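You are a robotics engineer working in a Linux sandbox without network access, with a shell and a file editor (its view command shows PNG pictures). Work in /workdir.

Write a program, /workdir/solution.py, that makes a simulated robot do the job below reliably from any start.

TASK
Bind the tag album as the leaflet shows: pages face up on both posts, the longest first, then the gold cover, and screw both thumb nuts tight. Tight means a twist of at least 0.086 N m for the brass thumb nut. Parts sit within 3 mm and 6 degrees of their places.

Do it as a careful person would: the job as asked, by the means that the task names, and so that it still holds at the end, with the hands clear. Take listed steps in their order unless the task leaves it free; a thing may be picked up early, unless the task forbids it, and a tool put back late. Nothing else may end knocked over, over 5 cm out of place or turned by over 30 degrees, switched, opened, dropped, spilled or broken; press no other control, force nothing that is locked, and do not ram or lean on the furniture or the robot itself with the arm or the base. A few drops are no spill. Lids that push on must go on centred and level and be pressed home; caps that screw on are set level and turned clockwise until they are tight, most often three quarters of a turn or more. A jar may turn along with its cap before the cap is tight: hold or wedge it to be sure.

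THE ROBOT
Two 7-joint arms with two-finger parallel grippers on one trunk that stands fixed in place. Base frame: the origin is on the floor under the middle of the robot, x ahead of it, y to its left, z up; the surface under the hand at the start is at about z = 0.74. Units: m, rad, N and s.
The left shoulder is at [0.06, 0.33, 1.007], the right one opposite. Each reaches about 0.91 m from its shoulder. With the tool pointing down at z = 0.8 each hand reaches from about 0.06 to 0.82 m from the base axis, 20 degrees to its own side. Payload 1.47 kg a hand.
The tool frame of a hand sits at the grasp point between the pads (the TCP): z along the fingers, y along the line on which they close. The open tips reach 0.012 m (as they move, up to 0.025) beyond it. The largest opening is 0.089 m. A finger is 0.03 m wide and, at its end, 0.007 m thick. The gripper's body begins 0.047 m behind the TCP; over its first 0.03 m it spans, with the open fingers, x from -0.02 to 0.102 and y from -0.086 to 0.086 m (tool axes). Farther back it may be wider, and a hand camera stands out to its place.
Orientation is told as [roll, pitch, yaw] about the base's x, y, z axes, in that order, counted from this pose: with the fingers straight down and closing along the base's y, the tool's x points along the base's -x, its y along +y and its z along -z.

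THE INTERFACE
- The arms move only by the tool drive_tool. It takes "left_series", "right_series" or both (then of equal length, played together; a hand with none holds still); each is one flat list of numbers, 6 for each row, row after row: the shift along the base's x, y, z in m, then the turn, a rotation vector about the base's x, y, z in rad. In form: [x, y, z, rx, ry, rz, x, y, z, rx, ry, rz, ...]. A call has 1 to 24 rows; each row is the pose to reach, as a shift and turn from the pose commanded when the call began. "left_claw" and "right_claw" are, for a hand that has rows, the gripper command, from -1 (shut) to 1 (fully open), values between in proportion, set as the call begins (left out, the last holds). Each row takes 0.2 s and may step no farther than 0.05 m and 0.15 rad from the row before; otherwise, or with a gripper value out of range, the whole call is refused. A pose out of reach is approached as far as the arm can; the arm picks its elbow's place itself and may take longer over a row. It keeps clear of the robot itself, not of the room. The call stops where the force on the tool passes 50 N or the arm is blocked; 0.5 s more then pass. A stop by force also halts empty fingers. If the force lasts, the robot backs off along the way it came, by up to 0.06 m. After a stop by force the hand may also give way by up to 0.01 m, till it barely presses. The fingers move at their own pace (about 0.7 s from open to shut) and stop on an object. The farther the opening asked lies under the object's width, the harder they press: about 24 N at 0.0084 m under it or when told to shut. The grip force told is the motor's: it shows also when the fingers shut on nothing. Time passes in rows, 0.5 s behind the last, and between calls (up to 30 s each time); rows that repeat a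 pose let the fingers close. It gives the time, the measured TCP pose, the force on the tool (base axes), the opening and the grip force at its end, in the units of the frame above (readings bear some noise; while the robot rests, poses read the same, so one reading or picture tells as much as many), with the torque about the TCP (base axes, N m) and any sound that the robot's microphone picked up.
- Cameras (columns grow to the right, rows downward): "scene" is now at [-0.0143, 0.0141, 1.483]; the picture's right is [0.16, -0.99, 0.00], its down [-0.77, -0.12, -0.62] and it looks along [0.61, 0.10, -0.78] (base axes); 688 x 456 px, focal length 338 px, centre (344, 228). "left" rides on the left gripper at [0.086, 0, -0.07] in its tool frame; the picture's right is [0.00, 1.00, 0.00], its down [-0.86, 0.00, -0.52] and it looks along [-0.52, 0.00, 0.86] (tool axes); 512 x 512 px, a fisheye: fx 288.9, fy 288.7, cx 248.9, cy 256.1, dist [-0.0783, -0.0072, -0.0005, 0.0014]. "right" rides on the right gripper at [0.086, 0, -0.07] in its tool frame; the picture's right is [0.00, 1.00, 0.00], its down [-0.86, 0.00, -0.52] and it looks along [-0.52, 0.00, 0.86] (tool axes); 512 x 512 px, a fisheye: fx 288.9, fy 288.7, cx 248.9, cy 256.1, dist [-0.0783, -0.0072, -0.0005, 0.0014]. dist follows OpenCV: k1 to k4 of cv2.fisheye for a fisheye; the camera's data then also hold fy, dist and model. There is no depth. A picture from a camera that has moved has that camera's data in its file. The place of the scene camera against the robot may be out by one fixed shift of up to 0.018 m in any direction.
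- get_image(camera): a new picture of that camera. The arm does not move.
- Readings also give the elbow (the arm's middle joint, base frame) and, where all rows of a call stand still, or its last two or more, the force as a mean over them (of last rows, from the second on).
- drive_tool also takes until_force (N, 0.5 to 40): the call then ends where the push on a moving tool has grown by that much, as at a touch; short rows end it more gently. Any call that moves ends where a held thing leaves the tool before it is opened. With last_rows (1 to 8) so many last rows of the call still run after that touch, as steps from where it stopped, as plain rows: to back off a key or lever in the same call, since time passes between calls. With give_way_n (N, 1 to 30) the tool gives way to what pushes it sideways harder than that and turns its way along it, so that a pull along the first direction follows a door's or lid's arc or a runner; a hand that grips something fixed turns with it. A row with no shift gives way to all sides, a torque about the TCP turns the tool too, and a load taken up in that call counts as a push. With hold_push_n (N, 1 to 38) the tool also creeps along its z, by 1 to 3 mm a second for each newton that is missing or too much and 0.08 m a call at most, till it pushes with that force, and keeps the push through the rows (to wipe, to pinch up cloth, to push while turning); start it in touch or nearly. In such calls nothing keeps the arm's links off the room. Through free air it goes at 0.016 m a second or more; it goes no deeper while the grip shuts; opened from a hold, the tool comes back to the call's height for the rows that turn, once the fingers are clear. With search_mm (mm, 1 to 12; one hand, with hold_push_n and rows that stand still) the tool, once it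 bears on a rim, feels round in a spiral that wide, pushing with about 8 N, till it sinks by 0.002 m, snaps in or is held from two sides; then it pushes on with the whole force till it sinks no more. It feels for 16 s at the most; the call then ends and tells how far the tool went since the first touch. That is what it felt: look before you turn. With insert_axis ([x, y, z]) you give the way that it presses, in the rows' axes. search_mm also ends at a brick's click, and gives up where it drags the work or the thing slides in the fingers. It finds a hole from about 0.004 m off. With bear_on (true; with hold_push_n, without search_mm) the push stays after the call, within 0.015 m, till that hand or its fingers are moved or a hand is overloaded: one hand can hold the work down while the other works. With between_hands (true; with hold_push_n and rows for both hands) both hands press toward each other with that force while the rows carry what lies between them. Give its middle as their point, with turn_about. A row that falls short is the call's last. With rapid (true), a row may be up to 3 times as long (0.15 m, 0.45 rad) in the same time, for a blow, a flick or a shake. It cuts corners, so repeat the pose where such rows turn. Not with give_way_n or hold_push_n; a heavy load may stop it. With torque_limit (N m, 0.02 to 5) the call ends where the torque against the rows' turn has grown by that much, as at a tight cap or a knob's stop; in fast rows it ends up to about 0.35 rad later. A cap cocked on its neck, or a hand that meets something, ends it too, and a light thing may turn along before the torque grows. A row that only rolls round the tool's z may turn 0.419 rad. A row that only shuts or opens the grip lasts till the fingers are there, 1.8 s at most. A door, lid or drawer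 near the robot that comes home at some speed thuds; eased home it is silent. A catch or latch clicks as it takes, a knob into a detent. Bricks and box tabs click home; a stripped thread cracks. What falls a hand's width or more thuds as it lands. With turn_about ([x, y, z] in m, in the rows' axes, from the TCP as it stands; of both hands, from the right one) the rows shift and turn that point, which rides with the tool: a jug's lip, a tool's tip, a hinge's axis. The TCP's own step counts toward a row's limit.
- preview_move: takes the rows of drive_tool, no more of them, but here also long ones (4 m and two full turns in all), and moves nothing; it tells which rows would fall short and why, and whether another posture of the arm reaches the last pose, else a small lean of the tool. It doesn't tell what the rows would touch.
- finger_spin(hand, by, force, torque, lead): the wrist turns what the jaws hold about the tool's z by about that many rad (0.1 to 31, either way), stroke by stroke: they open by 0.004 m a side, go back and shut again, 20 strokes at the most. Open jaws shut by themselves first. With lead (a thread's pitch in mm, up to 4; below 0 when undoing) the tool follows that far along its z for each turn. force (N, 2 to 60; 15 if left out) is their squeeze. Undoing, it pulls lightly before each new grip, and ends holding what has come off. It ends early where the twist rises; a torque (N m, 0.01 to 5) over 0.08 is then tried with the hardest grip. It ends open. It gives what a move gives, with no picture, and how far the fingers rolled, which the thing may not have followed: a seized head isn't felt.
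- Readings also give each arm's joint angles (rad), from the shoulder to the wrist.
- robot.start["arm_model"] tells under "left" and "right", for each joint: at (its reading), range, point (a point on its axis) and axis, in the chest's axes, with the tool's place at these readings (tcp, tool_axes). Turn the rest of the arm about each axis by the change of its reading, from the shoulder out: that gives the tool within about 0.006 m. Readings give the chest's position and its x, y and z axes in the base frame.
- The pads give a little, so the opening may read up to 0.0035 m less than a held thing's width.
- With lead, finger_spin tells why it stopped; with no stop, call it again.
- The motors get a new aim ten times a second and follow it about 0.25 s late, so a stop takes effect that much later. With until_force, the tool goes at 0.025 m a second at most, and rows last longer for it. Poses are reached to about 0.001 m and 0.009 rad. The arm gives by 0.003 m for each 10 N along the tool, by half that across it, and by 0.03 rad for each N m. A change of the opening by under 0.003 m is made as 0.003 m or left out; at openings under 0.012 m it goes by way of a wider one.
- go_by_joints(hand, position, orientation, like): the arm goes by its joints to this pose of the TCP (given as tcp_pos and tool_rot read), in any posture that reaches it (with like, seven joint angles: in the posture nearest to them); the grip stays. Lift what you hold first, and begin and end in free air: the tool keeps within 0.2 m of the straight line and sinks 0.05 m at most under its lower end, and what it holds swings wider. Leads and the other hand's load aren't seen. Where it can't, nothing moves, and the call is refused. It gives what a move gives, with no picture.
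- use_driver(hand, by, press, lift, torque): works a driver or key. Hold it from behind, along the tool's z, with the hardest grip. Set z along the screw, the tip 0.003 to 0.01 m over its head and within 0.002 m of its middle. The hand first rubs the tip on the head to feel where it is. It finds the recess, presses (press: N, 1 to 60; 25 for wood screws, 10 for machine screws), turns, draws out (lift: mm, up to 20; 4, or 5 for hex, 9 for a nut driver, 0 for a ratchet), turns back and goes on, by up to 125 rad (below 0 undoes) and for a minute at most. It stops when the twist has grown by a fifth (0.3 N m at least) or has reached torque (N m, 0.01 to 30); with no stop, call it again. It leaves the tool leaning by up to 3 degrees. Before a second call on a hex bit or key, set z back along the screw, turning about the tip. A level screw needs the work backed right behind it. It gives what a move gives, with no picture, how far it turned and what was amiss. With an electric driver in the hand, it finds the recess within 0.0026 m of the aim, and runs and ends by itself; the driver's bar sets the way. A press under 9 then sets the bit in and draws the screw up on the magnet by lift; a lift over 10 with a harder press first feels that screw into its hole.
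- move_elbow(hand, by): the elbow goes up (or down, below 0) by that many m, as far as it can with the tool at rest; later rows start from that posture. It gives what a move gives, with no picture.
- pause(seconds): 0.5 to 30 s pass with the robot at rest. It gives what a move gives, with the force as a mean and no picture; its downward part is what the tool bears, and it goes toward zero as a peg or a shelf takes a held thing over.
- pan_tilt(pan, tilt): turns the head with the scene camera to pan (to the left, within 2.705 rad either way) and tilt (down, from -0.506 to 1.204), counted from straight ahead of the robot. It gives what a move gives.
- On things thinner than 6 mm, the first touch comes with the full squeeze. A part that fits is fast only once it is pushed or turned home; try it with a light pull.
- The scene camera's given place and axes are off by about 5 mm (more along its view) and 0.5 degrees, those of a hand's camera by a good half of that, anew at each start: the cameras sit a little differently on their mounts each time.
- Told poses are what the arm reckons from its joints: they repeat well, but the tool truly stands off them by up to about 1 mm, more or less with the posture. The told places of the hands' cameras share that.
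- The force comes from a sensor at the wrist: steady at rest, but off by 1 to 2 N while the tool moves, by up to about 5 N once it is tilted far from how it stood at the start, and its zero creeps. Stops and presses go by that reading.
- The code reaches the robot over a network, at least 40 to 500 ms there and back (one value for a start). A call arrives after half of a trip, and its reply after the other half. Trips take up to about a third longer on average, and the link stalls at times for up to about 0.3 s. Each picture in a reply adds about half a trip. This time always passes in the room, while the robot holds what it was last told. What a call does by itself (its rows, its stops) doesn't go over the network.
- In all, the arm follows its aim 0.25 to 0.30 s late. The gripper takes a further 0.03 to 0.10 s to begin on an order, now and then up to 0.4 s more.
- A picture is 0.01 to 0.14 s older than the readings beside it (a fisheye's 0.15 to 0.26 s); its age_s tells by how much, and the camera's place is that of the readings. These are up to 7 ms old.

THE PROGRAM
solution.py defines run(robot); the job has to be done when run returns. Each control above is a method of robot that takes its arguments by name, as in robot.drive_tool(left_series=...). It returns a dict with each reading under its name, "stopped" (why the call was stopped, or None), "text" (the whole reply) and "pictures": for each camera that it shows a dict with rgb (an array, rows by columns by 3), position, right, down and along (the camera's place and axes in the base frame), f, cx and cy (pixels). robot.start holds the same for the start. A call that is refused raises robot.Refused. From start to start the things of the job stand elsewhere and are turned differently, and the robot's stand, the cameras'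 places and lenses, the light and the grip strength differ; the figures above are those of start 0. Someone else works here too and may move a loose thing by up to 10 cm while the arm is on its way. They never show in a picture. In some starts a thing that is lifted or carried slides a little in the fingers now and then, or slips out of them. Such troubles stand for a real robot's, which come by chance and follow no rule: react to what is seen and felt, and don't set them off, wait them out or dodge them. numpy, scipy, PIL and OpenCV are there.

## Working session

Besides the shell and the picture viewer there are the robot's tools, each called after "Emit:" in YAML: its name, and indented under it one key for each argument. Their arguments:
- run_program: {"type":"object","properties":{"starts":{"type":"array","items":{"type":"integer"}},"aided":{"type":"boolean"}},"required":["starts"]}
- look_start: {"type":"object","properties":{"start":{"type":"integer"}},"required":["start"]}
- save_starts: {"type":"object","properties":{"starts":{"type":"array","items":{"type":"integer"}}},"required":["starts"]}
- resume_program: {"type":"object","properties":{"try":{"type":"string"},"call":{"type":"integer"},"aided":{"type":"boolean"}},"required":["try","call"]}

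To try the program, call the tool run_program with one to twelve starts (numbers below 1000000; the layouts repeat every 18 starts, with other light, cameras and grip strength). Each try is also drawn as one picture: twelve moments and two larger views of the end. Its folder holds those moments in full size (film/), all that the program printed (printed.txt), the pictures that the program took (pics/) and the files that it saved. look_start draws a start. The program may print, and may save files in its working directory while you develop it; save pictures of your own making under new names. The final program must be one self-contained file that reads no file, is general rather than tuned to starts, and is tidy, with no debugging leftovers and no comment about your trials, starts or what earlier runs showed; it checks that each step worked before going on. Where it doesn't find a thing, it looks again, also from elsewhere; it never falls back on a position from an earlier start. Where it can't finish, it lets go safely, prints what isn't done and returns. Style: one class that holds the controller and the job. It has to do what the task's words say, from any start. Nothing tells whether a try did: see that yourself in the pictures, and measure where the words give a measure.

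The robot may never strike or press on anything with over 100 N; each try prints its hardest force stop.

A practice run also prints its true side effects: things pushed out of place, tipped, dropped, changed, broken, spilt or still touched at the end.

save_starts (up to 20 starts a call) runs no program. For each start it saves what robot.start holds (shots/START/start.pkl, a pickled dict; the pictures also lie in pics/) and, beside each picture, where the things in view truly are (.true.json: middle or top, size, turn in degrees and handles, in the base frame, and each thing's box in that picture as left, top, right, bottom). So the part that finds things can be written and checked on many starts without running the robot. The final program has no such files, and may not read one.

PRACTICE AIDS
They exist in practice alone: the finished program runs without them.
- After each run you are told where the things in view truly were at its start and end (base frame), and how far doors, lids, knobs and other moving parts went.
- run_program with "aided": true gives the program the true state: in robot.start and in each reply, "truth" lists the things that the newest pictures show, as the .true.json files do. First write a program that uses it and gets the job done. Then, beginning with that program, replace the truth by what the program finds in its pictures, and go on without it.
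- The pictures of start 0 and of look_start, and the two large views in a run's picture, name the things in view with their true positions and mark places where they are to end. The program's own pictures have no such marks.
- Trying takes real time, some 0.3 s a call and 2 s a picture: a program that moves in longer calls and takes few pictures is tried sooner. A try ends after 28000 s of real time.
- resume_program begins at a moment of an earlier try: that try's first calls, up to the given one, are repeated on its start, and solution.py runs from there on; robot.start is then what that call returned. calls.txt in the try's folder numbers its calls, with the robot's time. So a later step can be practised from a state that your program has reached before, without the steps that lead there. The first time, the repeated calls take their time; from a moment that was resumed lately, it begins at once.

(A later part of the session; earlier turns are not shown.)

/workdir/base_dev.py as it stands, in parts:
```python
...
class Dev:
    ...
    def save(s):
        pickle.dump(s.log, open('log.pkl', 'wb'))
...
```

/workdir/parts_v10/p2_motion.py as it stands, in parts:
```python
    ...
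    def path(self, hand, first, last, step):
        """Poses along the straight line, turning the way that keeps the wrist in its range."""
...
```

Emit:
run_program:
  starts: [199,200,201,202,203,204,205,206,207,208,209,210]
  aided: false

```text
start 199: the program ran to its end; ended at 977 s after 497 calls; force stops 0; side effects: none; picture: runs/058_start199/film.png
truly, at the start (base frame, m): album back middle [0.57, 0.098, 0.751], turned -95.0 degrees; red album page middle [0.507, -0.119, 0.757], turned -90.0 degrees; green album page middle [0.66, 0.279, 0.757], turned -90.0 degrees; white album page middle [0.488, 0.28, 0.757], turned -90.0 degrees; blue album page middle [0.679, -0.118, 0.757], turned -90.0 degrees; pink album page middle [0.574, 0.279, 0.757], turned -90.0 degrees; gold album cover middle [0.593, -0.119, 0.757], turned -90.0 degrees; brass thumb nut middle [0.479, 0.038, 0.747], turned -18.0 degrees; brass thumb nut middle [0.616, -0.195, 0.747], turned 153.0 degrees; white joy topper middle [0.505, -0.29, 0.765], turned -90.0 degrees; silver jewel middle [0.58, -0.33, 0.765], turned -90.0 degrees; rainbow trimmings board middle [0.59, -0.29, 0.751], turned -90.0 degrees; thick rainbow tag middle [0.655, -0.257, 0.763], turned -90.0 degrees; page rest middle [0.593, -0.119, 0.748], turned -90.0 degrees; berry sprig middle [0.635, -0.329, 0.765], turned -90.0 degrees; fir sprig middle [0.69, -0.328, 0.765], turned -90.0 degrees
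truly, at the end (base frame, m): album back middle [0.563, 0.099, 0.751], turned -94.0 degrees; red album page middle [0.563, 0.105, 0.744], turned -94.0 degrees; green album page middle [0.564, 0.111, 0.746], turned -94.0 degrees; white album page middle [0.564, 0.116, 0.749], turned -94.0 degrees; blue album page middle [0.564, 0.122, 0.751], turned -94.0 degrees; pink album page middle [0.564, 0.127, 0.753], turned -95.0 degrees; gold album cover middle [0.566, 0.132, 0.756], turned -94.0 degrees; brass thumb nut middle [0.55, 0.163, 0.764], turned -175.0 degrees; brass thumb nut middle [0.584, 0.161, 0.764], turned 6.0 degrees; white joy topper middle [0.505, -0.29, 0.765], turned -90.0 degrees; silver jewel middle [0.58, -0.33, 0.765], turned -90.0 degrees; page rest middle [0.574, 0.279, 0.748], turned -90.0 degrees; rainbow trimmings board middle [0.59, -0.29, 0.751], turned -90.0 degrees; berry sprig middle [0.635, -0.329, 0.765], turned -90.0 degrees; burgundy trimmings board middle [0.59, -0.66, 0.751], turned -90.0 degrees; sample card middle [0.685, -0.475, 0.745], turned -90.0 degrees
A thumb nut is tight, at 0.15 N m.
A thumb nut is tight, at 0.16 N m.

start 200: the program ran to its end; ended at 786 s after 493 calls; force stops 0; side effects: none; picture: runs/058_start200/film.png
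truly, at the start (base frame, m): album back middle [0.593, 0.024, 0.751], turned -114.0 degrees; red album page middle [0.481, -0.175, 0.757], turned -91.0 degrees; green album page middle [0.622, 0.199, 0.757], turned -87.0 degrees; white album page middle [0.45, 0.189, 0.757], turned -87.0 degrees; blue album page middle [0.653, -0.179, 0.757], turned -91.0 degrees; pink album page middle [0.536, 0.194, 0.757], turned -87.0 degrees; gold album cover middle [0.567, -0.177, 0.757], turned -91.0 degrees; brass thumb nut middle [0.375, 0.003, 0.747], turned 29.0 degrees; brass thumb nut middle [0.706, -0.008, 0.747], turned -177.0 degrees; white joy topper middle [0.505, -0.34, 0.765], turned -90.0 degrees; silver jewel middle [0.58, -0.38, 0.765], turned -90.0 degrees; page rest middle [0.567, -0.177, 0.748], turned -91.0 degrees; page rest middle [0.536, 0.194, 0.748], turned -87.0 degrees; rainbow trimmings board middle [0.59, -0.34, 0.751], turned -90.0 degrees; thick rainbow tag middle [0.655, -0.307, 0.763], turned -90.0 degrees; berry sprig middle [0.635, -0.379, 0.765], turned -90.0 degrees
truly, at the end (base frame, m): album back middle [0.588, 0.02, 0.751], turned -113.0 degrees; red album page middle [0.59, 0.025, 0.744], turned -113.0 degrees; green album page middle [0.592, 0.03, 0.746], turned -113.0 degrees; white album page middle [0.594, 0.035, 0.749], turned -113.0 degrees; blue album page middle [0.597, 0.04, 0.751], turned -112.0 degrees; pink album page middle [0.599, 0.045, 0.753], turned -112.0 degrees; gold album cover middle [0.601, 0.05, 0.756], turned -112.0 degrees; brass thumb nut middle [0.597, 0.085, 0.764], turned -149.0 degrees; brass thumb nut middle [0.628, 0.072, 0.764], turned 16.0 degrees; white joy topper middle [0.505, -0.34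, 0.765], turned -90.0 degrees; silver jewel middle [0.58, -0.38, 0.765], turned -90.0 degrees; rainbow trimmings board middle [0.59, -0.34, 0.751], turned -90.0 degrees; berry sprig middle [0.635, -0.379, 0.765], turned -90.0 degrees; page rest middle [0.536, 0.194, 0.748], turned -87.0 degrees; thick rainbow tag middle [0.655, -0.307, 0.763], turned -90.0 degrees; fir sprig middle [0.69, -0.378, 0.765], turned -90.0 degrees
Setback: the gold cover does not lie flat on the stack.
A thumb nut is tight, at 0.17 N m.
A thumb nut is tight, at 0.16 N m.

start 201: the program ran to its end; ended at 800 s after 480 calls; force stops 0; side effects: none; picture: runs/058_start201/film.png
truly, at the start (base frame, m): album back middle [0.585, 0.019, 0.751], turned -102.0 degrees; red album page middle [0.55, -0.173, 0.757], turned -95.0 degrees; green album page middle [0.651, 0.189, 0.757], turned -82.0 degrees; white album page middle [0.481, 0.166, 0.757], turned -82.0 degrees; blue album page middle [0.721, -0.187, 0.757], turned -95.0 degrees; pink album page middle [0.566, 0.177, 0.757], turned -82.0 degrees; gold album cover middle [0.636, -0.18, 0.757], turned -95.0 degrees; brass thumb nut middle [0.667, 0.06, 0.747], turned 154.0 degrees; brass thumb nut middle [0.513, 0.029, 0.747], turned -119.0 degrees; page rest middle [0.566, 0.177, 0.748], turned -82.0 degrees; white joy topper middle [0.555, -0.34, 0.765], turned -90.0 degrees; page rest middle [0.636, -0.18, 0.748], turned -95.0 degrees; rainbow trimmings board middle [0.64, -0.34, 0.751], turned -90.0 degrees; silver jewel middle [0.63, -0.38, 0.765], turned -90.0 degrees; thick rainbow tag middle [0.705, -0.307, 0.763], turned -90.0 degrees; berry sprig middle [0.685, -0.379, 0.765], turned -90.0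 degrees
truly, at the end (base frame, m): album back middle [0.582, 0.02, 0.751], turned -100.0 degrees; red album page middle [0.583, 0.026, 0.744], turned -100.0 degrees; green album page middle [0.584, 0.032, 0.746], turned -100.0 degrees; white album page middle [0.585, 0.037, 0.749], turned -100.0 degrees; blue album page middle [0.586, 0.043, 0.751], turned -100.0 degrees; pink album page middle [0.586, 0.048, 0.753], turned -100.0 degrees; gold album cover middle [0.587, 0.053, 0.756], turned -100.0 degrees; brass thumb nut middle [0.61, 0.079, 0.764], turned -28.0 degrees; brass thumb nut middle [0.576, 0.085, 0.764], turned -48.0 degrees; white joy topper middle [0.555, -0.34, 0.765], turned -90.0 degrees; silver jewel middle [0.63, -0.38, 0.765], turned -90.0 degrees; rainbow trimmings board middle [0.64, -0.34, 0.751], turned -90.0 degrees; page rest middle [0.566, 0.177, 0.748], turned -82.0 degrees; berry sprig middle [0.685, -0.379, 0.765], turned -90.0 degrees; thick rainbow tag middle [0.705, -0.307, 0.763], turned -90.0 degrees; fir sprig middle [0.74, -0.378, 0.765], turned -90.0 degrees
A thumb nut is tight, at 0.18 N m.
A thumb nut is tight, at 0.17 N m.

start 202: the program ran to its end; ended at 877 s after 478 calls; force stops 0; side effects: none; picture: runs/058_start202/film.png
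truly, at the start (base frame, m): album back middle [0.634, 0.028, 0.751], turned -112.0 degrees; red album page middle [0.536, -0.18, 0.757], turned -96.0 degrees; green album page middle [0.682, 0.216, 0.757], turned -74.0 degrees; white album page middle [0.517, 0.168, 0.757], turned -74.0 degrees; blue album page middle [0.707, -0.196, 0.757], turned -96.0 degrees; pink album page middle [0.6, 0.192, 0.757], turned -74.0 degrees; gold album cover middle [0.621, -0.188, 0.757], turned -96.0 degrees; brass thumb nut middle [0.482, 0.021, 0.747], turned -97.0 degrees; brass thumb nut middle [0.424, -0.003, 0.747], turned -126.0 degrees; page rest middle [0.6, 0.192, 0.748], turned -74.0 degrees; white joy topper middle [0.555, -0.34, 0.765], turned -90.0 degrees; page rest middle [0.621, -0.188, 0.748], turned -96.0 degrees; silver jewel middle [0.63, -0.38, 0.765], turned -90.0 degrees; rainbow trimmings board middle [0.64, -0.34, 0.751], turned -90.0 degrees; thick rainbow tag middle [0.705, -0.307, 0.763], turned -90.0 degrees
truly, at the end (base frame, m): album back middle [0.625, 0.028, 0.751], turned -110.0 degrees; red album page middle [0.627, 0.034, 0.744], turned -110.0 degrees; green album page middle [0.629, 0.039, 0.746], turned -110.0 degrees; white album page middle [0.63, 0.044, 0.749], turned -110.0 degrees; blue album page middle [0.631, 0.049, 0.751], turned -111.0 degrees; pink album page middle [0.633, 0.054, 0.753], turned -110.0 degrees; gold album cover middle [0.635, 0.059, 0.756], turned -110.0 degrees; brass thumb nut middle [0.63, 0.093, 0.764], turned 85.0 degrees; brass thumb nut middle [0.662, 0.082, 0.764], turned 68.0 degrees; white joy topper middle [0.555, -0.34, 0.765], turned -90.0 degrees; silver jewel middle [0.63, -0.38, 0.765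], turned -90.0 degrees; rainbow trimmings board middle [0.64, -0.34, 0.751], turned -90.0 degrees; page rest middle [0.6, 0.192, 0.748], turned -74.0 degrees; berry sprig middle [0.685, -0.379, 0.765], turned -90.0 degrees; thick rainbow tag middle [0.705, -0.307, 0.763], turned -90.0 degrees; fir sprig middle [0.74, -0.378, 0.765], turned -90.0 degrees
A thumb nut is tight, at 0.17 N m.
A thumb nut is tight, at 0.20 N m.

start 203: the program ran to its end; ended at 1067 s after 601 calls; force stops 0; side effects: none; picture: runs/058_start203/film.png
truly, at the start (base frame, m): album back middle [0.61, 0.007, 0.751], turned -82.0 degrees; red album page middle [0.446, -0.172, 0.757], turned -91.0 degrees; green album page middle [0.704, 0.182, 0.757], turned -92.0 degrees; white album page middle [0.532, 0.188, 0.757], turned -92.0 degrees; blue album page middle [0.618, -0.176, 0.757], turned -91.0 degrees; pink album page middle [0.618, 0.185, 0.757], turned -92.0 degrees; gold album cover middle [0.532, -0.174, 0.757], turned -91.0 degrees; brass thumb nut middle [0.771, 0.042, 0.747], turned -113.0 degrees; brass thumb nut middle [0.505, 0.031, 0.747], turned -162.0 degrees; page rest middle [0.532, -0.174, 0.748], turned -91.0 degrees; white joy topper middle [0.555, -0.34, 0.765], turned -90.0 degrees; page rest middle [0.618, 0.185, 0.748], turned -92.0 degrees; silver jewel middle [0.63, -0.38, 0.765], turned -90.0 degrees; rainbow trimmings board middle [0.64, -0.34, 0.751], turned -90.0 degrees; thick rainbow tag middle [0.705, -0.307, 0.763], turned -90.0 degrees; berry sprig middle [0.685, -0.379, 0.765], turned -90.0 degrees
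truly, at the end (base frame, m): album back middle [0.604, 0.009, 0.751], turned -82.0 degrees; red album page middle [0.603, 0.014, 0.744], turned -83.0 degrees; green album page middle [0.603, 0.02, 0.746], turned -82.0 degrees; white album page middle [0.602, 0.025, 0.749], turned -82.0 degrees; blue album page middle [0.601, 0.031, 0.751], turned -82.0 degrees; pink album page middle [0.6, 0.036, 0.753], turned -82.0 degrees; gold album cover middle [0.599, 0.042, 0.756], turned -82.0 degrees; brass thumb nut middle [0.612, 0.074, 0.764], turned 111.0 degrees; brass thumb nut middle [0.578, 0.069, 0.764], turned -157.0 degrees; white joy topper middle [0.555, -0.34, 0.765], turned -90.0 degrees; silver jewel middle [0.63, -0.38, 0.765], turned -90.0 degrees; rainbow trimmings board middle [0.64, -0.34, 0.751], turned -90.0 degrees; berry sprig middle [0.685, -0.379, 0.765], turned -90.0 degrees; page rest middle [0.618, 0.185, 0.748], turned -92.0 degrees; page rest middle [0.532, -0.174, 0.748], turned -91.0 degrees; thick rainbow tag middle [0.705, -0.307, 0.763], turned -90.0 degrees
Setback: the left arm was stopped: stopped in row 5 (left hand): the held thing left the tool; the commanded pose is now the measured one.
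A thumb nut is tight, at 0.16 N m.
Setback: the left arm was stopped: stopped in row 18 (left hand): the held thing left the tool; the commanded pose is now the measured one.
Setback: the left arm was stopped: stopped in row 5 (left hand): the held thing left the tool; the commanded pose is now the measured one.
A thumb nut is tight, at 0.17 N m.

start 204: the program ran to its end; ended at 800 s after 486 calls; force stops 0; side effects: none; picture: runs/058_start204/film.png
truly, at the start (base frame, m): album back middle [0.621, -0.135, 0.751], turned -93.0 degrees; red album page middle [0.558, -0.318, 0.757], turned -93.0 degrees; green album page middle [0.716, 0.001, 0.757], turned -97.0 degrees; white album page middle [0.545, 0.021, 0.757], turned -97.0 degrees; blue album page middle [0.73, -0.328, 0.757], turned -93.0 degrees; pink album page middle [0.631, 0.011, 0.757], turned -97.0 degrees; gold album cover middle [0.644, -0.323, 0.757], turned -93.0 degrees; brass thumb nut middle [0.709, -0.131, 0.747], turned -128.0 degrees; brass thumb nut middle [0.51, -0.206, 0.747], turned -148.0 degrees; page rest middle [0.631, 0.011, 0.748], turned -97.0 degrees; white joy topper middle [0.555, -0.49, 0.765], turned -90.0 degrees; page rest middle [0.644, -0.323, 0.748], turned -93.0 degrees; rainbow trimmings board middle [0.64, -0.49, 0.751], turned -90.0 degrees; silver jewel middle [0.63, -0.53, 0.765], turned -90.0 degrees; thick rainbow tag middle [0.705, -0.457, 0.763], turned -90.0 degrees; berry sprig middle [0.685, -0.529, 0.765], turned -90.0 degrees
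truly, at the end (base frame, m): album back middle [0.619, -0.135, 0.751], turned -96.0 degrees; red album page middle [0.619, -0.129, 0.744], turned -97.0 degrees; green album page middle [0.621, -0.123, 0.746], turned -97.0 degrees; white album page middle [0.621, -0.117, 0.749], turned -97.0 degrees; blue album page middle [0.622, -0.112, 0.751], turned -97.0 degrees; pink album page middle [0.622, -0.107, 0.753], turned -96.0 degrees; gold album cover middle [0.623, -0.101, 0.756], turned -97.0 degrees; brass thumb nut middle [0.643, -0.074, 0.764], turned 84.0 degrees; brass thumb nut middle [0.609, -0.07, 0.764], turned 47.0 degrees; white joy topper middle [0.555, -0.49, 0.765], turned -90.0 degrees; silver jewel middle [0.63, -0.53, 0.765], turned -90.0 degrees; rainbow trimmings board middle [0.64, -0.49, 0.751], turned -90.0 degrees; page rest middle [0.644, -0.323, 0.748], turned -93.0 degrees; berry sprig middle [0.685, -0.529, 0.765], turned -90.0 degrees; thick rainbow tag middle [0.705, -0.457, 0.763], turned -90.0 degrees; fir sprig middle [0.74, -0.528, 0.765], turned -90.0 degrees
A thumb nut is tight, at 0.19 N m.
A thumb nut is tight, at 0.20 N m.

start 205: the program ran to its end; ended at 765 s after 472 calls; force stops 0; side effects: none; picture: runs/058_start205/film.png
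truly, at the start (base frame, m): album back middle [0.519, -0.031, 0.751], turned -88.0 degrees; red album page middle [0.509, -0.22, 0.757], turned -90.0 degrees; green album page middle [0.65, 0.173, 0.757], turned -90.0 degrees; white album page middle [0.478, 0.175, 0.757], turned -90.0 degrees; blue album page middle [0.681, -0.22, 0.757], turned -90.0 degrees; pink album page middle [0.564, 0.174, 0.757], turned -90.0 degrees; gold album cover middle [0.595, -0.22, 0.757], turned -90.0 degrees; brass thumb nut middle [0.397, -0.144, 0.747], turned -138.0 degrees; brass thumb nut middle [0.406, -0.056, 0.747], turned -66.0 degrees; page rest middle [0.564, 0.174, 0.748], turned -90.0 degrees; white joy topper middle [0.505, -0.39, 0.765], turned -90.0 degrees; page rest middle [0.595, -0.22, 0.748], turned -90.0 degrees; rainbow trimmings board middle [0.59, -0.39, 0.751], turned -90.0 degrees; silver jewel middle [0.58, -0.43, 0.765], turned -90.0 degrees; thick rainbow tag middle [0.655, -0.357, 0.763], turned -90.0 degrees; berry sprig middle [0.635, -0.429, 0.765], turned -90.0 degrees
truly, at the end (base frame, m): album back middle [0.516, -0.03, 0.751], turned -86.0 degrees; red album page middle [0.515, -0.024, 0.744], turned -86.0 degrees; green album page middle [0.515, -0.019, 0.746], turned -86.0 degrees; white album page middle [0.515, -0.013, 0.749], turned -86.0 degrees; blue album page middle [0.514, -0.008, 0.751], turned -86.0 degrees; pink album page middle [0.514, -0.002, 0.753], turned -86.0 degrees; gold album cover middle [0.513, 0.003, 0.756], turned -86.0 degrees; brass thumb nut middle [0.529, 0.034, 0.764], turned 81.0 degrees; brass thumb nut middle [0.495, 0.031, 0.764], turned 155.0 degrees; white joy topper middle [0.505, -0.39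, 0.765], turned -90.0 degrees; silver jewel middle [0.58, -0.43, 0.765], turned -90.0 degrees; rainbow trimmings board middle [0.59, -0.39, 0.751], turned -90.0 degrees; berry sprig middle [0.635, -0.429, 0.765], turned -90.0 degrees; thick rainbow tag middle [0.655, -0.357, 0.763], turned -90.0 degrees; page rest middle [0.564, 0.174, 0.748], turned -90.0 degrees; fir sprig middle [0.69, -0.428, 0.765], turned -90.0 degrees
A thumb nut is tight, at 0.17 N m.
A thumb nut is tight, at 0.17 N m.

start 206: the program ran to its end; ended at 782 s after 489 calls; force stops 0; side effects: none; picture: runs/058_start206/film.png
truly, at the start (base frame, m): album back middle [0.626, 0.01, 0.751], turned -77.0 degrees; red album page middle [0.491, -0.153, 0.757], turned -98.0 degrees; green album page middle [0.717, 0.163, 0.757], turned -93.0 degrees; white album page middle [0.545, 0.171, 0.757], turned -93.0 degrees; blue album page middle [0.661, -0.178, 0.757], turned -98.0 degrees; pink album page middle [0.631, 0.167, 0.757], turned -93.0 degrees; gold album cover middle [0.576, -0.165, 0.757], turned -98.0 degrees; brass thumb nut middle [0.521, -0.011, 0.747], turned -14.0 degrees; brass thumb nut middle [0.715, 0.014, 0.747], turned -33.0 degrees; page rest middle [0.576, -0.165, 0.748], turned -98.0 degrees; page rest middle [0.631, 0.167, 0.748], turned -93.0 degrees; white joy topper middle [0.555, -0.34, 0.765], turned -90.0 degrees; rainbow trimmings board middle [0.64, -0.34, 0.751], turned -90.0 degrees; silver jewel middle [0.63, -0.38, 0.765], turned -90.0 degrees; thick rainbow tag middle [0.705, -0.307, 0.763], turned -90.0 degrees; berry sprig middle [0.685, -0.379, 0.765], turned -90.0 degrees
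truly, at the end (base frame, m): album back middle [0.624, 0.012, 0.751], turned -78.0 degrees; red album page middle [0.623, 0.018, 0.744], turned -78.0 degrees; green album page middle [0.622, 0.022, 0.746], turned -78.0 degrees; white album page middle [0.621, 0.028, 0.749], turned -78.0 degrees; blue album page middle [0.62, 0.033, 0.751], turned -78.0 degrees; pink album page middle [0.619, 0.039, 0.753], turned -78.0 degrees; gold album cover middle [0.617, 0.044, 0.756], turned -78.0 degrees; brass thumb nut middle [0.627, 0.077, 0.764], turned -150.0 degrees; brass thumb nut middle [0.594, 0.07, 0.764], turned -176.0 degrees; white joy topper middle [0.555, -0.34, 0.765], turned -90.0 degrees; silver jewel middle [0.63, -0.38, 0.765], turned -90.0 degrees; rainbow trimmings board middle [0.64, -0.34, 0.751], turned -90.0 degrees; berry sprig middle [0.685, -0.379, 0.765], turned -90.0 degrees; page rest middle [0.631, 0.167, 0.748], turned -93.0 degrees; thick rainbow tag middle [0.705, -0.307, 0.763], turned -90.0 degrees; page rest middle [0.576, -0.165, 0.748], turned -98.0 degrees
A thumb nut is tight, at 0.19 N m.
A thumb nut is tight, at 0.18 N m.

start 207: the program ran to its end; ended at 810 s after 499 calls; force stops 0; side effects: none; picture: runs/058_start207/film.png
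truly, at the start (base frame, m): album back middle [0.598, -0.04, 0.751], turned -79.0 degrees; red album page middle [0.562, -0.278, 0.757], turned -92.0 degrees; green album page middle [0.709, 0.111, 0.757], turned -93.0 degrees; white album page middle [0.537, 0.12, 0.757], turned -93.0 degrees; blue album page middle [0.734, -0.285, 0.757], turned -92.0 degrees; pink album page middle [0.623, 0.115, 0.757], turned -93.0 degrees; gold album cover middle [0.648, -0.281, 0.757], turned -92.0 degrees; brass thumb nut middle [0.678, -0.192, 0.747], turned -72.0 degrees; brass thumb nut middle [0.752, -0.013, 0.747], turned 83.0 degrees; page rest middle [0.623, 0.115, 0.748], turned -93.0 degrees; white joy topper middle [0.555, -0.44, 0.765], turned -90.0 degrees; page rest middle [0.648, -0.281, 0.748], turned -92.0 degrees; rainbow trimmings board middle [0.64, -0.44, 0.751], turned -90.0 degrees; thick rainbow tag middle [0.705, -0.407, 0.763], turned -90.0 degrees
truly, at the end (base frame, m): album back middle [0.597, -0.04, 0.751], turned -80.0 degrees; red album page middle [0.596, -0.034, 0.744], turned -80.0 degrees; green album page middle [0.595, -0.029, 0.746], turned -80.0 degrees; white album page middle [0.594, -0.023, 0.749], turned -80.0 degrees; blue album page middle [0.593, -0.018, 0.751], turned -80.0 degrees; pink album page middle [0.592, -0.013, 0.753], turned -80.0 degrees; gold album cover middle [0.591, -0.007, 0.756], turned -80.0 degrees; brass thumb nut middle [0.603, 0.025, 0.764], turned 158.0 degrees; brass thumb nut middle [0.569, 0.019, 0.764], turned -77.0 degrees; white joy topper middle [0.555, -0.44, 0.765], turned -90.0 degrees; silver jewel middle [0.63, -0.48, 0.765], turned -90.0 degrees; rainbow trimmings board middle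 [0.64, -0.44, 0.751], turned -90.0 degrees; berry sprig middle [0.685, -0.479, 0.765], turned -90.0 degrees; thick rainbow tag middle [0.705, -0.407, 0.763], turned -90.0 degrees; page rest middle [0.648, -0.281, 0.748], turned -92.0 degrees; fir sprig middle [0.74, -0.478, 0.765], turned -90.0 degrees
A thumb nut is tight, at 0.16 N m.
A thumb nut is tight, at 0.18 N m.

start 208: the program ran to its end; ended at 901 s after 496 calls; force stops 0; side effects: none; picture: runs/058_start208/film.png
truly, at the start (base frame, m): album back middle [0.624, 0.042, 0.751], turned -78.0 degrees; red album page middle [0.483, -0.152, 0.757], turned -102.0 degrees; green album page middle [0.734, 0.215, 0.757], turned -85.0 degrees; white album page middle [0.562, 0.2, 0.757], turned -85.0 degrees; blue album page middle [0.651, -0.189, 0.757], turned -102.0 degrees; pink album page middle [0.648, 0.208, 0.757], turned -85.0 degrees; gold album cover middle [0.567, -0.171, 0.757], turned -102.0 degrees; brass thumb nut middle [0.526, 0.068, 0.747], turned 87.0 degrees; brass thumb nut middle [0.671, -0.078, 0.747], turned -46.0 degrees; page rest middle [0.567, -0.171, 0.748], turned -102.0 degrees; white joy topper middle [0.555, -0.34, 0.765], turned -90.0 degrees; page rest middle [0.648, 0.208, 0.748], turned -85.0 degrees; silver jewel middle [0.63, -0.38, 0.765], turned -90.0 degrees; rainbow trimmings board middle [0.64, -0.34, 0.751], turned -90.0 degrees; thick rainbow tag middle [0.705, -0.307, 0.763], turned -90.0 degrees; berry sprig middle [0.685, -0.379, 0.765], turned -90.0 degrees
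truly, at the end (base frame, m): album back middle [0.617, 0.042, 0.751], turned -78.0 degrees; red album page middle [0.616, 0.046, 0.744], turned -78.0 degrees; green album page middle [0.615, 0.053, 0.746], turned -78.0 degrees; white album page middle [0.614, 0.058, 0.749], turned -78.0 degrees; blue album page middle [0.613, 0.063, 0.751], turned -78.0 degrees; pink album page middle [0.612, 0.069, 0.753], turned -78.0 degrees; gold album cover middle [0.61, 0.074, 0.756], turned -78.0 degrees; brass thumb nut middle [0.621, 0.107, 0.764], turned -46.0 degrees; brass thumb nut middle [0.588, 0.1, 0.764], turned 170.0 degrees; white joy topper middle [0.555, -0.34, 0.765], turned -90.0 degrees; silver jewel middle [0.63, -0.38, 0.765], turned -90.0 degrees; rainbow trimmings board middle [0.64, -0.34, 0.751], turned -90.0 degrees; berry sprig middle [0.685, -0.379, 0.765], turned -90.0 degrees; page rest middle [0.648, 0.208, 0.748], turned -85.0 degrees; page rest middle [0.567, -0.171, 0.748], turned -102.0 degrees; thick rainbow tag middle [0.705, -0.307, 0.763], turned -90.0 degrees
A thumb nut is tight, at 0.15 N m.
A thumb nut is tight, at 0.16 N m.

start 209: the program ran to its end; ended at 813 s after 485 calls; force stops 0; side effects: none; picture: runs/058_start209/film.png
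truly, at the start (base frame, m): album back middle [0.602, 0.001, 0.751], turned -71.0 degrees; red album page middle [0.518, -0.178, 0.757], turned -92.0 degrees; green album page middle [0.732, 0.147, 0.757], turned -100.0 degrees; white album page middle [0.563, 0.178, 0.757], turned -100.0 degrees; blue album page middle [0.69, -0.183, 0.757], turned -92.0 degrees; pink album page middle [0.648, 0.162, 0.757], turned -100.0 degrees; gold album cover middle [0.604, -0.181, 0.757], turned -92.0 degrees; brass thumb nut middle [0.474, 0.054, 0.747], turned -32.0 degrees; brass thumb nut middle [0.831, 0.218, 0.747], turned -27.0 degrees; page rest middle [0.648, 0.162, 0.748], turned -100.0 degrees; page rest middle [0.604, -0.181, 0.748], turned -92.0 degrees; white joy topper middle [0.555, -0.34, 0.765], turned -90.0 degrees; rainbow trimmings board middle [0.64, -0.34, 0.751], turned -90.0 degrees; silver jewel middle [0.63, -0.38, 0.765], turned -90.0 degrees; thick rainbow tag middle [0.705, -0.307, 0.763], turned -90.0 degrees; berry sprig middle [0.685, -0.379, 0.765], turned -90.0 degrees
truly, at the end (base frame, m): album back middle [0.6, -0.001, 0.751], turned -71.0 degrees; red album page middle [0.598, 0.004, 0.744], turned -71.0 degrees; green album page middle [0.596, 0.009, 0.746], turned -71.0 degrees; white album page middle [0.594, 0.015, 0.749], turned -71.0 degrees; blue album page middle [0.592, 0.02, 0.751], turned -71.0 degrees; pink album page middle [0.591, 0.025, 0.753], turned -71.0 degrees; gold album cover middle [0.589, 0.031, 0.756], turned -70.0 degrees; brass thumb nut middle [0.595, 0.064, 0.764], turned 172.0 degrees; brass thumb nut middle [0.563, 0.053, 0.764], turned -167.0 degrees; white joy topper middle [0.555, -0.34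, 0.765], turned -90.0 degrees; silver jewel middle [0.63, -0.38, 0.765], turned -90.0 degrees; rainbow trimmings board middle [0.64, -0.34, 0.751], turned -90.0 degrees; berry sprig middle [0.685, -0.379, 0.765], turned -90.0 degrees; thick rainbow tag middle [0.705, -0.307, 0.763], turned -90.0 degrees; page rest middle [0.648, 0.162, 0.748], turned -100.0 degrees; page rest middle [0.604, -0.181, 0.748], turned -92.0 degrees
A thumb nut is tight, at 0.15 N m.
A thumb nut is tight, at 0.19 N m.

start 210: the program ran to its end; ended at 822 s after 505 calls; force stops 0; side effects: none; picture: runs/058_start210/film.png
truly, at the start (base frame, m): album back middle [0.539, 0.061, 0.751], turned -90.0 degrees; red album page middle [0.416, -0.087, 0.757], turned -111.0 degrees; green album page middle [0.683, 0.226, 0.757], turned -91.0 degrees; white album page middle [0.511, 0.23, 0.757], turned -91.0 degrees; blue album page middle [0.576, -0.149, 0.757], turned -111.0 degrees; pink album page middle [0.597, 0.228, 0.757], turned -91.0 degrees; gold album cover middle [0.496, -0.118, 0.757], turned -111.0 degrees; brass thumb nut middle [0.611, -0.006, 0.747], turned 180.0 degrees; brass thumb nut middle [0.401, 0.128, 0.747], turned -55.0 degrees; page rest middle [0.496, -0.118, 0.748], turned -111.0 degrees; white joy topper middle [0.505, -0.29, 0.765], turned -90.0 degrees; page rest middle [0.597, 0.228, 0.748], turned -91.0 degrees; silver jewel middle [0.58, -0.33, 0.765], turned -90.0 degrees; rainbow trimmings board middle [0.59, -0.29, 0.751], turned -90.0 degrees; thick rainbow tag middle [0.655, -0.257, 0.763], turned -90.0 degrees; berry sprig middle [0.635, -0.329, 0.765], turned -90.0 degrees
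truly, at the end (base frame, m): album back middle [0.532, 0.064, 0.751], turned -87.0 degrees; red album page middle [0.531, 0.069, 0.744], turned -87.0 degrees; green album page middle [0.53, 0.075, 0.746], turned -88.0 degrees; white album page middle [0.529, 0.081, 0.749], turned -87.0 degrees; blue album page middle [0.528, 0.086, 0.751], turned -88.0 degrees; pink album page middle [0.528, 0.092, 0.753], turned -89.0 degrees; gold album cover middle [0.528, 0.097, 0.756], turned -87.0 degrees; brass thumb nut middle [0.545, 0.128, 0.764], turned 58.0 degrees; brass thumb nut middle [0.511, 0.126, 0.764], turned 76.0 degrees; white joy topper middle [0.505, -0.29, 0.765], turned -90.0 degrees; silver jewel middle [0.58, -0.33, 0.765], turned -90.0 degrees; rainbow trimmings board middle [0.59, -0.29, 0.751], turned -90.0 degrees; berry sprig middle [0.635, -0.329, 0.765], turned -90.0 degrees; page rest middle [0.597, 0.228, 0.748], turned -91.0 degrees; burgundy trimmings board middle [0.59, -0.66, 0.751], turned -90.0 degrees; sample card middle [0.685, -0.475, 0.745], turned -90.0 degrees
Setback: the grasp missed.
A thumb nut is tight, at 0.13 N m.
A thumb nut is tight, at 0.15 N m.
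```

```bash
cd /workdir && cmp solution.py final_v4.py && echo same; cat t40.py; ls runs/058_start203 runs/058_start203/film
```

```text
same
import numpy as np
D={175:"517,-63,-77 515,-59,-78 514,-52,-77 513,-47,-77 511,-41,-77 510,-37,-78 509,-32,-78 520,2 486,-5",
176:"580,-41,-87 580,-35,-87 579,-29,-87 579,-24,-87 579,-19,-87 579,-13,-87 579,-7,-87 560,21 594,23",
177:"532,-52,-106 533,-46,-107 535,-40,-107 537,-36,-107 539,-30,-107 540,-25,-107 542,-20,-107 534,13 566,4",
178:"556,-53,-88 555,-47,-88 555,-41,-88 555,-36,-88 554,-30,-88 553,-25,-89 552,-20,-91 537,10 571,11",
179:"647,-82,-85 646,-76,-85 646,-70,-85 645,-65,-85 645,-59,-85 644,-54,-86 644,-48,-85 659,-18 625,-20",
180:"605,97,-60 602,101,-60 600,106,-60 597,111,-60 594,115,-60 591,120,-60 588,125,-60 558,142 587,159",
181:"563,97,-92 564,103,-92 564,109,-92 564,114,-92 563,119,-94 563,125,-94 563,130,-94 582,160 548,161",
182:"585,21,-111 586,27,-112 589,32,-112 590,37,-112 591,43,-112 594,47,-112 595,52,-111 591,86 623,74",
183:"589,25,-95 590,31,-95 590,37,-95 590,42,-94 591,48,-95 592,53,-94 591,58,-95 577,89 611,86",
184:"630,27,-111 633,33,-112 635,38,-111 637,43,-111 640,47,-110 642,52,-110 644,57,-109 669,80 637,92",
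185:"608,8,-83 607,14,-83 607,19,-83 605,25,-83 605,30,-83 605,36,-83 603,41,-83 617,72 583,68",
186:"619,-136,-94 619,-130,-94 619,-124,-94 620,-119,-94 621,-113,-95 621,-108,-95 622,-102,-95 641,-74 607,-72"}
for s,t in D.items():
    v=[np.array(x.split(','),float) for x in t.split()];b=v[0];a=np.radians(b[2]);u=np.array([np.cos(a),np.sin(a)]);w=np.array([-u[1],u[0]])
    p=[np.linalg.norm(v[k][:2]-b[:2]+5.5*k*u) for k in range(1,7)]
    n=[min(np.linalg.norm(x-b[:2]+63*u-17*g*w) for g in(-1,1)) for x in v[7:]]
    print(s,'pages max %.1f mm %d deg; nuts max %.1f mm'%(max(p),max(abs(x[2]-b[2]) for x in v[1:7]),max(n)))
runs/058_start203:
calls.txt
film
film.png
pics
printed.txt
solution.py

runs/058_start203/film:
00_0s.png
01_65s.png
02_97s.png
03_156s.png
04_198s.png
05_278s.png
06_348s.png
07_479s.png
08_592s.png
09_816s.png
10_955s.png
11_1067s.png
```

View /workdir/runs/058_start203/film.png

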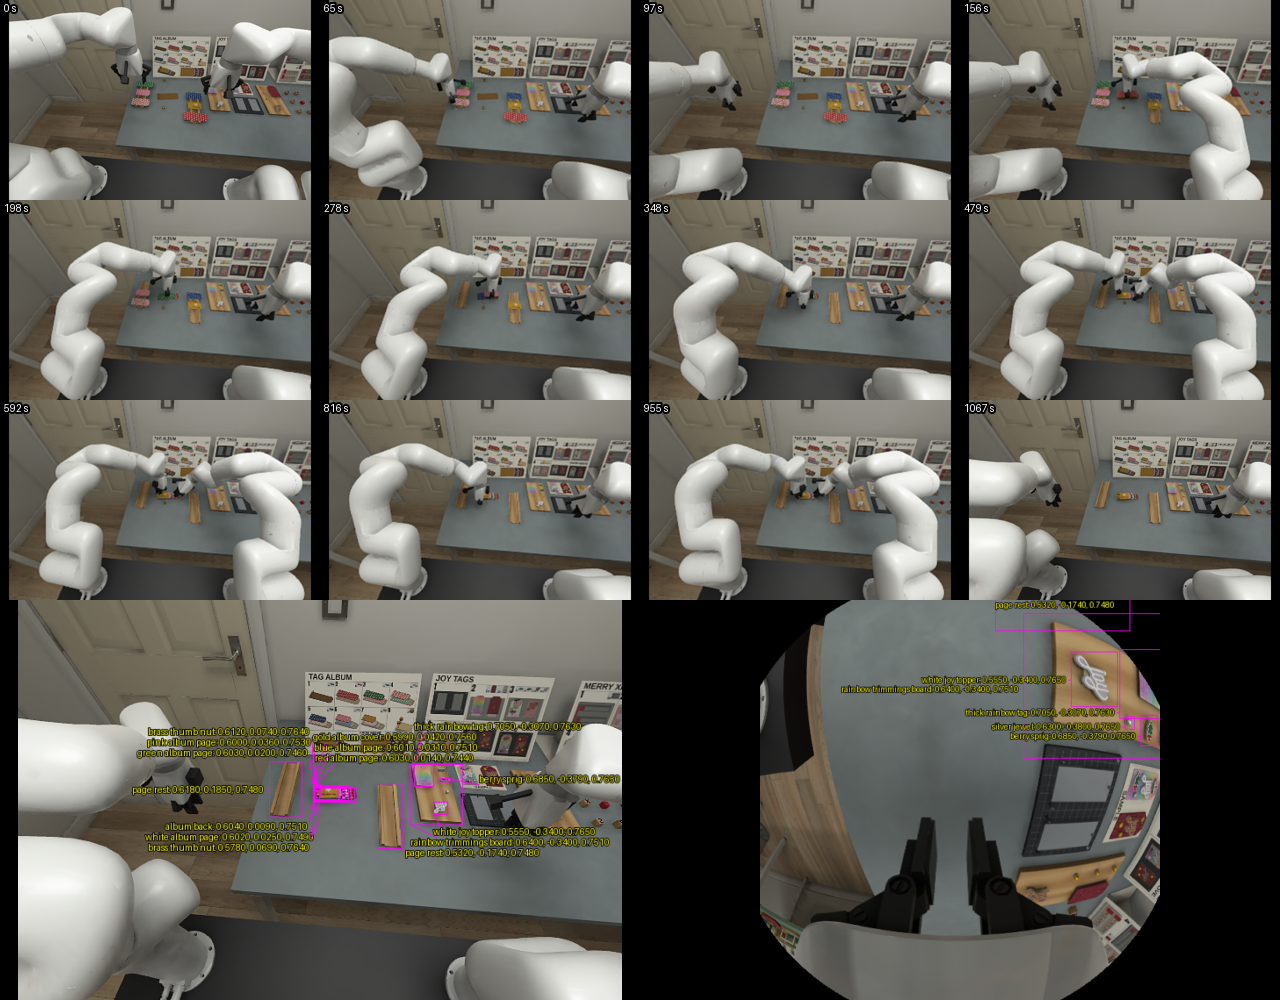

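```bash
cd /workdir && cat > t41.py <<'EOF'
import numpy as np
D={199:"563,99,-94 563,105,-94 564,111,-94 564,116,-94 564,122,-94 564,127,-95 566,132,-94 550,163 584,161",
200:"588,20,-113 590,25,-113 592,30,-113 594,35,-113 597,40,-112 599,45,-112 601,50,-112 597,85 628,72",
201:"582,20,-100 583,26,-100 584,32,-100 585,37,-100 586,43,-100 586,48,-100 587,53,-100 610,79 576,85",
202:"625,28,-110 627,34,-110 629,39,-110 630,44,-110 631,49,-111 633,54,-110 635,59,-110 630,93 662,82",
203:"604,9,-82 603,14,-83 603,20,-82 602,25,-82 601,31,-82 600,36,-82 599,42,-82 612,74 578,69",
204:"619,-135,-96 619,-129,-97 621,-123,-97 621,-117,-97 622,-112,-97 622,-107,-96 623,-101,-97 643,-74 609,-70",
205:"516,-30,-86 515,-24,-86 515,-19,-86 515,-13,-86 514,-8,-86 514,-2,-86 513,3,-86 529,34 495,31",
206:"624,12,-78 623,18,-78 622,22,-78 621,28,-78 620,33,-78 619,39,-78 617,44,-78 627,77 594,70",
207:"597,-40,-80 596,-34,-80 595,-29,-80 594,-23,-80 593,-18,-80 592,-13,-80 591,-7,-80 603,25 569,19",
208:"617,42,-78 616,46,-78 615,53,-78 614,58,-78 613,63,-78 612,69,-78 610,74,-78 621,107 588,100",
209:"600,-1,-71 598,4,-71 596,9,-71 594,15,-71 592,20,-71 591,25,-71 589,31,-70 595,64 563,53",
210:"532,64,-87 531,69,-87 530,75,-88 529,81,-87 528,86,-88 528,92,-89 528,97,-87 545,128 511,126"}
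for s,t in D.items():
    v=[np.array(x.split(','),float) for x in t.split()];b=v[0];a=np.radians(b[2]);u=np.array([np.cos(a),np.sin(a)]);w=np.array([-u[1],u[0]])
    p=[np.linalg.norm(v[k][:2]-b[:2]+5.5*k*u) for k in range(1,7)]
    n=[min(np.linalg.norm(x-b[:2]+63*u-17*g*w) for g in(-1,1)) for x in v[7:]]
    print(s,'pages',np.round(p,1),'max %.1f mm %d deg; nuts max %.1f mm'%(max(p),max(abs(x[2]-b[2]) for x in v[1:7]),max(n)))
EOF
python3 t41.py
for s in 200 203 210; do echo == $s; grep -n -i "left the tool\|thud\|sound" runs/058_start$s/calls.txt | cut -c1-220 | head; done; sed -n 1,3p runs/058_start203/calls.txt | cut -c1-200; ls runs/058_start203/pics | wc -l
```

```text
199 pages [0.6 1.1 0.6 1.2 1.1 0.7] max 1.2 mm 1 deg; nuts max 0.5 mm
200 pages [0.2 0.3 0.5 0.5 0.4 0.4] max 0.5 mm 1 deg; nuts max 0.7 mm
201 pages [0.6 1.2 0.8 1.3 1.2 0.9] max 1.3 mm 0 deg; nuts max 0.3 mm
202 pages [0.8 0.7 0.8 1.6 1.4 1.3] max 1.6 mm 1 deg; nuts max 0.8 mm
203 pages [0.5 0.5 0.5 0.2 0.3 0.5] max 0.5 mm 1 deg; nuts max 0.4 mm
204 pages [0.8 1.4 1.6 1.3 0.7 1.3] max 1.6 mm 1 deg; nuts max 0.7 mm
205 pages [0.8 0.2 0.6 0.5 0.6 0.7] max 0.8 mm 0 deg; nuts max 0.7 mm
206 pages [0.6 0.8 0.5 0.8 0.7 0.3] max 0.8 mm 0 deg; nuts max 0.6 mm
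207 pages [0.6 0.2 0.8 0.4 0.2 0.6] max 0.8 mm 0 deg; nuts max 0.3 mm
208 pages [1.4 0.4 0.5 0.8 0.7 0.3] max 1.4 mm 0 deg; nuts max 0.7 mm
209 pages [0.3 0.6 0.7 0.9 0.  0.8] max 0.9 mm 1 deg; nuts max 0.6 mm
210 pages [0.9 1.4 2.2 2.8 2.6 2.3] max 2.8 mm 2 deg; nuts max 0.7 mm
== 200
== 203
== 210
1 0.9 s drive_tool
2 3.6 s go_by_joints
3 4.6 s drive_tool
148
```

```bash
cd /workdir && for s in 200 203 210 205; do echo == $s; grep -n "get_image" runs/058_start$s/calls.txt | cut -c1-60 | awk '{printf "%s | ", $0} END {print ""}' | sed 's/get_image//g; s/camera//g' | cut -c1-2600; done; ls runs/058_start203/pics | grep png | tr '\n' ' '
```

```text
== 200
7:7 13.0 s  | 11:11 20.5 s  | 14:14 23.9 s  | 17:17 53.6 s  | 20:20 58.2 s  | 23:23 62.7 s  | 26:26 67.5 s  | 29:29 72.5 s  | 32:32 75.8 s  | 36:36 93.2 s  | 39:39 97.8 s  | 42:42 102.3 s  | 45:45 107.1 s  | 48:48 112.0 s  | 51:51 115.4 s  | 54:54 130.3 s  | 62:62 141.3 s  | 66:66 147.4 s  | 70:70 151.1 s  | 74:74 159.6 s  | 82:82 172.2 s  | 86:86 178.2 s  | 90:90 181.8 s  | 93:93 185.5 s  | 101:101 196.5 s  | 105:105 202.0 s  | 109:109 205.7 s  | 113:113 213.5 s  | 121:121 224.2 s  | 125:125 229.7 s  | 129:129 233.3 s  | 133:133 241.4 s  | 141:141 252.0 s  | 145:145 257.2 s  | 149:149 260.9 s  | 153:153 268.6 s  | 161:161 279.2 s  | 165:165 284.0 s  | 169:169 287.4 s  | 173:173 296.2 s  | 177:177 305.8 s  | 181:181 313.9 s  | 184:184 317.2 s  | 188:188 330.3 s  | 199:199 355.3 s  | 204:204 362.8 s  | 207:207 365.9 s  | 322:322 541.9 s  | 326:326 549.4 s  | 329:329 552.7 s  | 332:332 561.1 s  | 337:337 568.0 s  | 340:340 571.5 s  | 
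== 203
7:7 14.5 s  | 11:11 22.7 s  | 14:14 26.7 s  | 17:17 56.5 s  | 20:20 61.7 s  | 23:23 66.9 s  | 26:26 72.2 s  | 29:29 77.8 s  | 32:32 81.7 s  | 36:36 101.1 s  | 39:39 106.3 s  | 42:42 111.4 s  | 45:45 116.8 s  | 48:48 122.3 s  | 51:51 126.3 s  | 54:54 140.7 s  | 62:62 154.0 s  | 66:66 160.8 s  | 70:70 165.2 s  | 74:74 174.9 s  | 82:82 187.9 s  | 86:86 194.5 s  | 90:90 198.9 s  | 93:93 203.0 s  | 101:101 215.6 s  | 105:105 221.9 s  | 109:109 226.4 s  | 113:113 235.4 s  | 121:121 247.5 s  | 125:125 253.6 s  | 129:129 258.0 s  | 133:133 267.1 s  | 141:141 279.4 s  | 145:145 285.4 s  | 149:149 289.8 s  | 153:153 298.4 s  | 161:161 311.1 s  | 165:165 316.6 s  | 169:169 320.8 s  | 172:172 325.5 s  | 176:176 333.6 s  | 179:179 337.6 s  | 182:182 345.6 s  | 187:187 353.5 s  | 193:193 360.4 s  | 202:202 377.1 s  | 206:206 385.2 s  | 209:209 389.3 s  | 212:212 398.9 s  | 223:223 424.7 s  | 228:228 433.1 s  | 231:231 436.5 s  | 352:352 640.6 s  | 356:356 648.7 s  | 359:359 652.8 s  | 362:362 661.0 s  | 371:371 682.4 s  | 380:380 698.8 s  | 384:384 707.1 s  | 387:387 711.1 s  | 390:390 719.6 s  | 400:400 741.8 s  | 410:410 763.4 s  | 415:415 771.0 s  | 421:421 778.5 s  | 430:430 794.9 s  | 434:434 803.0 s  | 437:437 806.9 s  | 440:440 813.6 s  | 445:445 821.4 s  | 448:448 824.6 s  | 
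== 210
7:7 13.5 s  | 11:11 21.1 s  | 14:14 24.6 s  | 17:17 53.0 s  | 20:20 57.7 s  | 23:23 62.4 s  | 26:26 67.2 s  | 29:29 72.3 s  | 32:32 75.8 s  | 36:36 92.9 s  | 39:39 97.6 s  | 42:42 102.3 s  | 45:45 107.2 s  | 48:48 112.3 s  | 51:51 115.7 s  | 54:54 129.6 s  | 62:62 141.5 s  | 66:66 147.7 s  | 70:70 151.5 s  | 74:74 160.7 s  | 82:82 172.4 s  | 86:86 178.3 s  | 90:90 182.2 s  | 93:93 185.6 s  | 101:101 197.0 s  | 105:105 202.8 s  | 109:109 206.6 s  | 113:113 214.6 s  | 121:121 226.0 s  | 125:125 231.3 s  | 129:129 235.7 s  | 133:133 244.2 s  | 141:141 255.4 s  | 145:145 260.7 s  | 149:149 264.5 s  | 153:153 272.2 s  | 161:161 283.8 s  | 165:165 288.7 s  | 169:169 292.3 s  | 172:172 296.6 s  | 176:176 304.2 s  | 179:179 307.6 s  | 182:182 318.3 s  | 190:190 331.1 s  | 199:199 346.2 s  | 203:203 353.8 s  | 206:206 357.6 s  | 209:209 369.1 s  | 214:214 376.6 s  | 217:217 380.1 s  | 332:332 564.1 s  | 336:336 571.7 s  | 339:339 575.1 s  | 342:342 583.4 s  | 347:347 590.8 s  | 350:350 593.9 s  | 
== 205
7:7 13.7 s  | 11:11 21.3 s  | 14:14 24.8 s  | 17:17 54.2 s  | 20:20 58.9 s  | 23:23 63.6 s  | 26:26 68.5 s  | 29:29 73.6 s  | 32:32 77.2 s  | 36:36 95.4 s  | 39:39 100.2 s  | 42:42 104.9 s  | 45:45 109.8 s  | 48:48 114.9 s  | 51:51 118.4 s  | 54:54 131.9 s  | 62:62 143.7 s  | 66:66 149.8 s  | 70:70 153.6 s  | 74:74 162.2 s  | 82:82 175.3 s  | 86:86 181.2 s  | 90:90 185.1 s  | 93:93 188.7 s  | 101:101 200.3 s  | 105:105 206.0 s  | 109:109 210.1 s  | 113:113 218.4 s  | 121:121 229.7 s  | 125:125 235.2 s  | 129:129 239.0 s  | 133:133 247.3 s  | 141:141 259.3 s  | 145:145 264.6 s  | 149:149 268.5 s  | 153:153 276.9 s  | 161:161 288.2 s  | 165:165 293.2 s  | 169:169 296.8 s  | 172:172 300.9 s  | 176:176 308.4 s  | 179:179 311.9 s  | 182:182 321.7 s  | 187:187 329.2 s  | 190:190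 332.8 s  | 307:307 518.3 s  | 311:311 525.8 s  | 314:314 529.3 s  | 317:317 537.2 s  | 322:322 544.3 s  | 325:325 547.4 s  | 
000_left.png 000_right.png 000_scene.png 008_right.png 013_left.png 017_left.png 021_left.png 025_left.png 029_left.png 033_left.png 037_left.png 041_left.png 046_right.png 050_right.png 054_right.png 057_right.png 061_right.png 064_right.png 068_right.png 077_right.png 082_right.png 087_right.png 092_left.png 101_left.png 105_left.png 110_left.png 113_left.png 122_left.png 127_left.png 131_left.png 136_right.png 145_right.png 149_right.png 153_right.png 158_left.png 167_left.png 171_left.png 175_left.png 180_right.png 189_right.png 193_right.png 197_right.png 200_right.png 205_left.png 208_left.png 211_left.png 217_left.png 223_left.png 233_right.png 237_left.png 241_left.png 244_left.png 256_left.png 262_left.png 265_left.png 393_right.png 397_left.png 400_left.png 404_left.png 413_left.png 423_right.png 427_left.png 430_left.png 433_left.png 444_left.png 454_left.png 459_left.png 466_left.png 475_right.png 479_left.png 482_left.png 485_left.png 491_left.png 494_left.png 
```

```bash
cd /workdir && cat > t42.py <<'EOF'
import glob,os
from PIL import Image, ImageDraw
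def pics(s):
    f=sorted(p for p in glob.glob(f'runs/058_start{s}/pics/*.png') if not os.path.basename(p).startswith('000'))
    c=[int(l.split()[0]) for l in open(f'runs/058_start{s}/calls.txt') if 'get_image' in l]
    assert len(f)==len(c),(len(f),len(c))
    return dict(zip(c,f))
rows=[(200,[165,169,173,340]),(203,[193,212,371,390]),(203,[421,440,445,448]),(210,[182,190,209,350])]
W=380
im=Image.new('RGB',(4*W,len(rows)*320))
for r,(s,cs) in enumerate(rows):
    P=pics(s)
    for k,c in enumerate(cs):
        t=Image.open(P[c]).convert('RGB').crop((60,60,440,380))
        ImageDraw.Draw(t).text((4,4),f'{s} call {c}',fill=(255,255,0))
        im.paste(t,(k*W,r*320))
im.save('setbacks_058.png')
EOF
python3 t42.py
```

```text
(no output)
```

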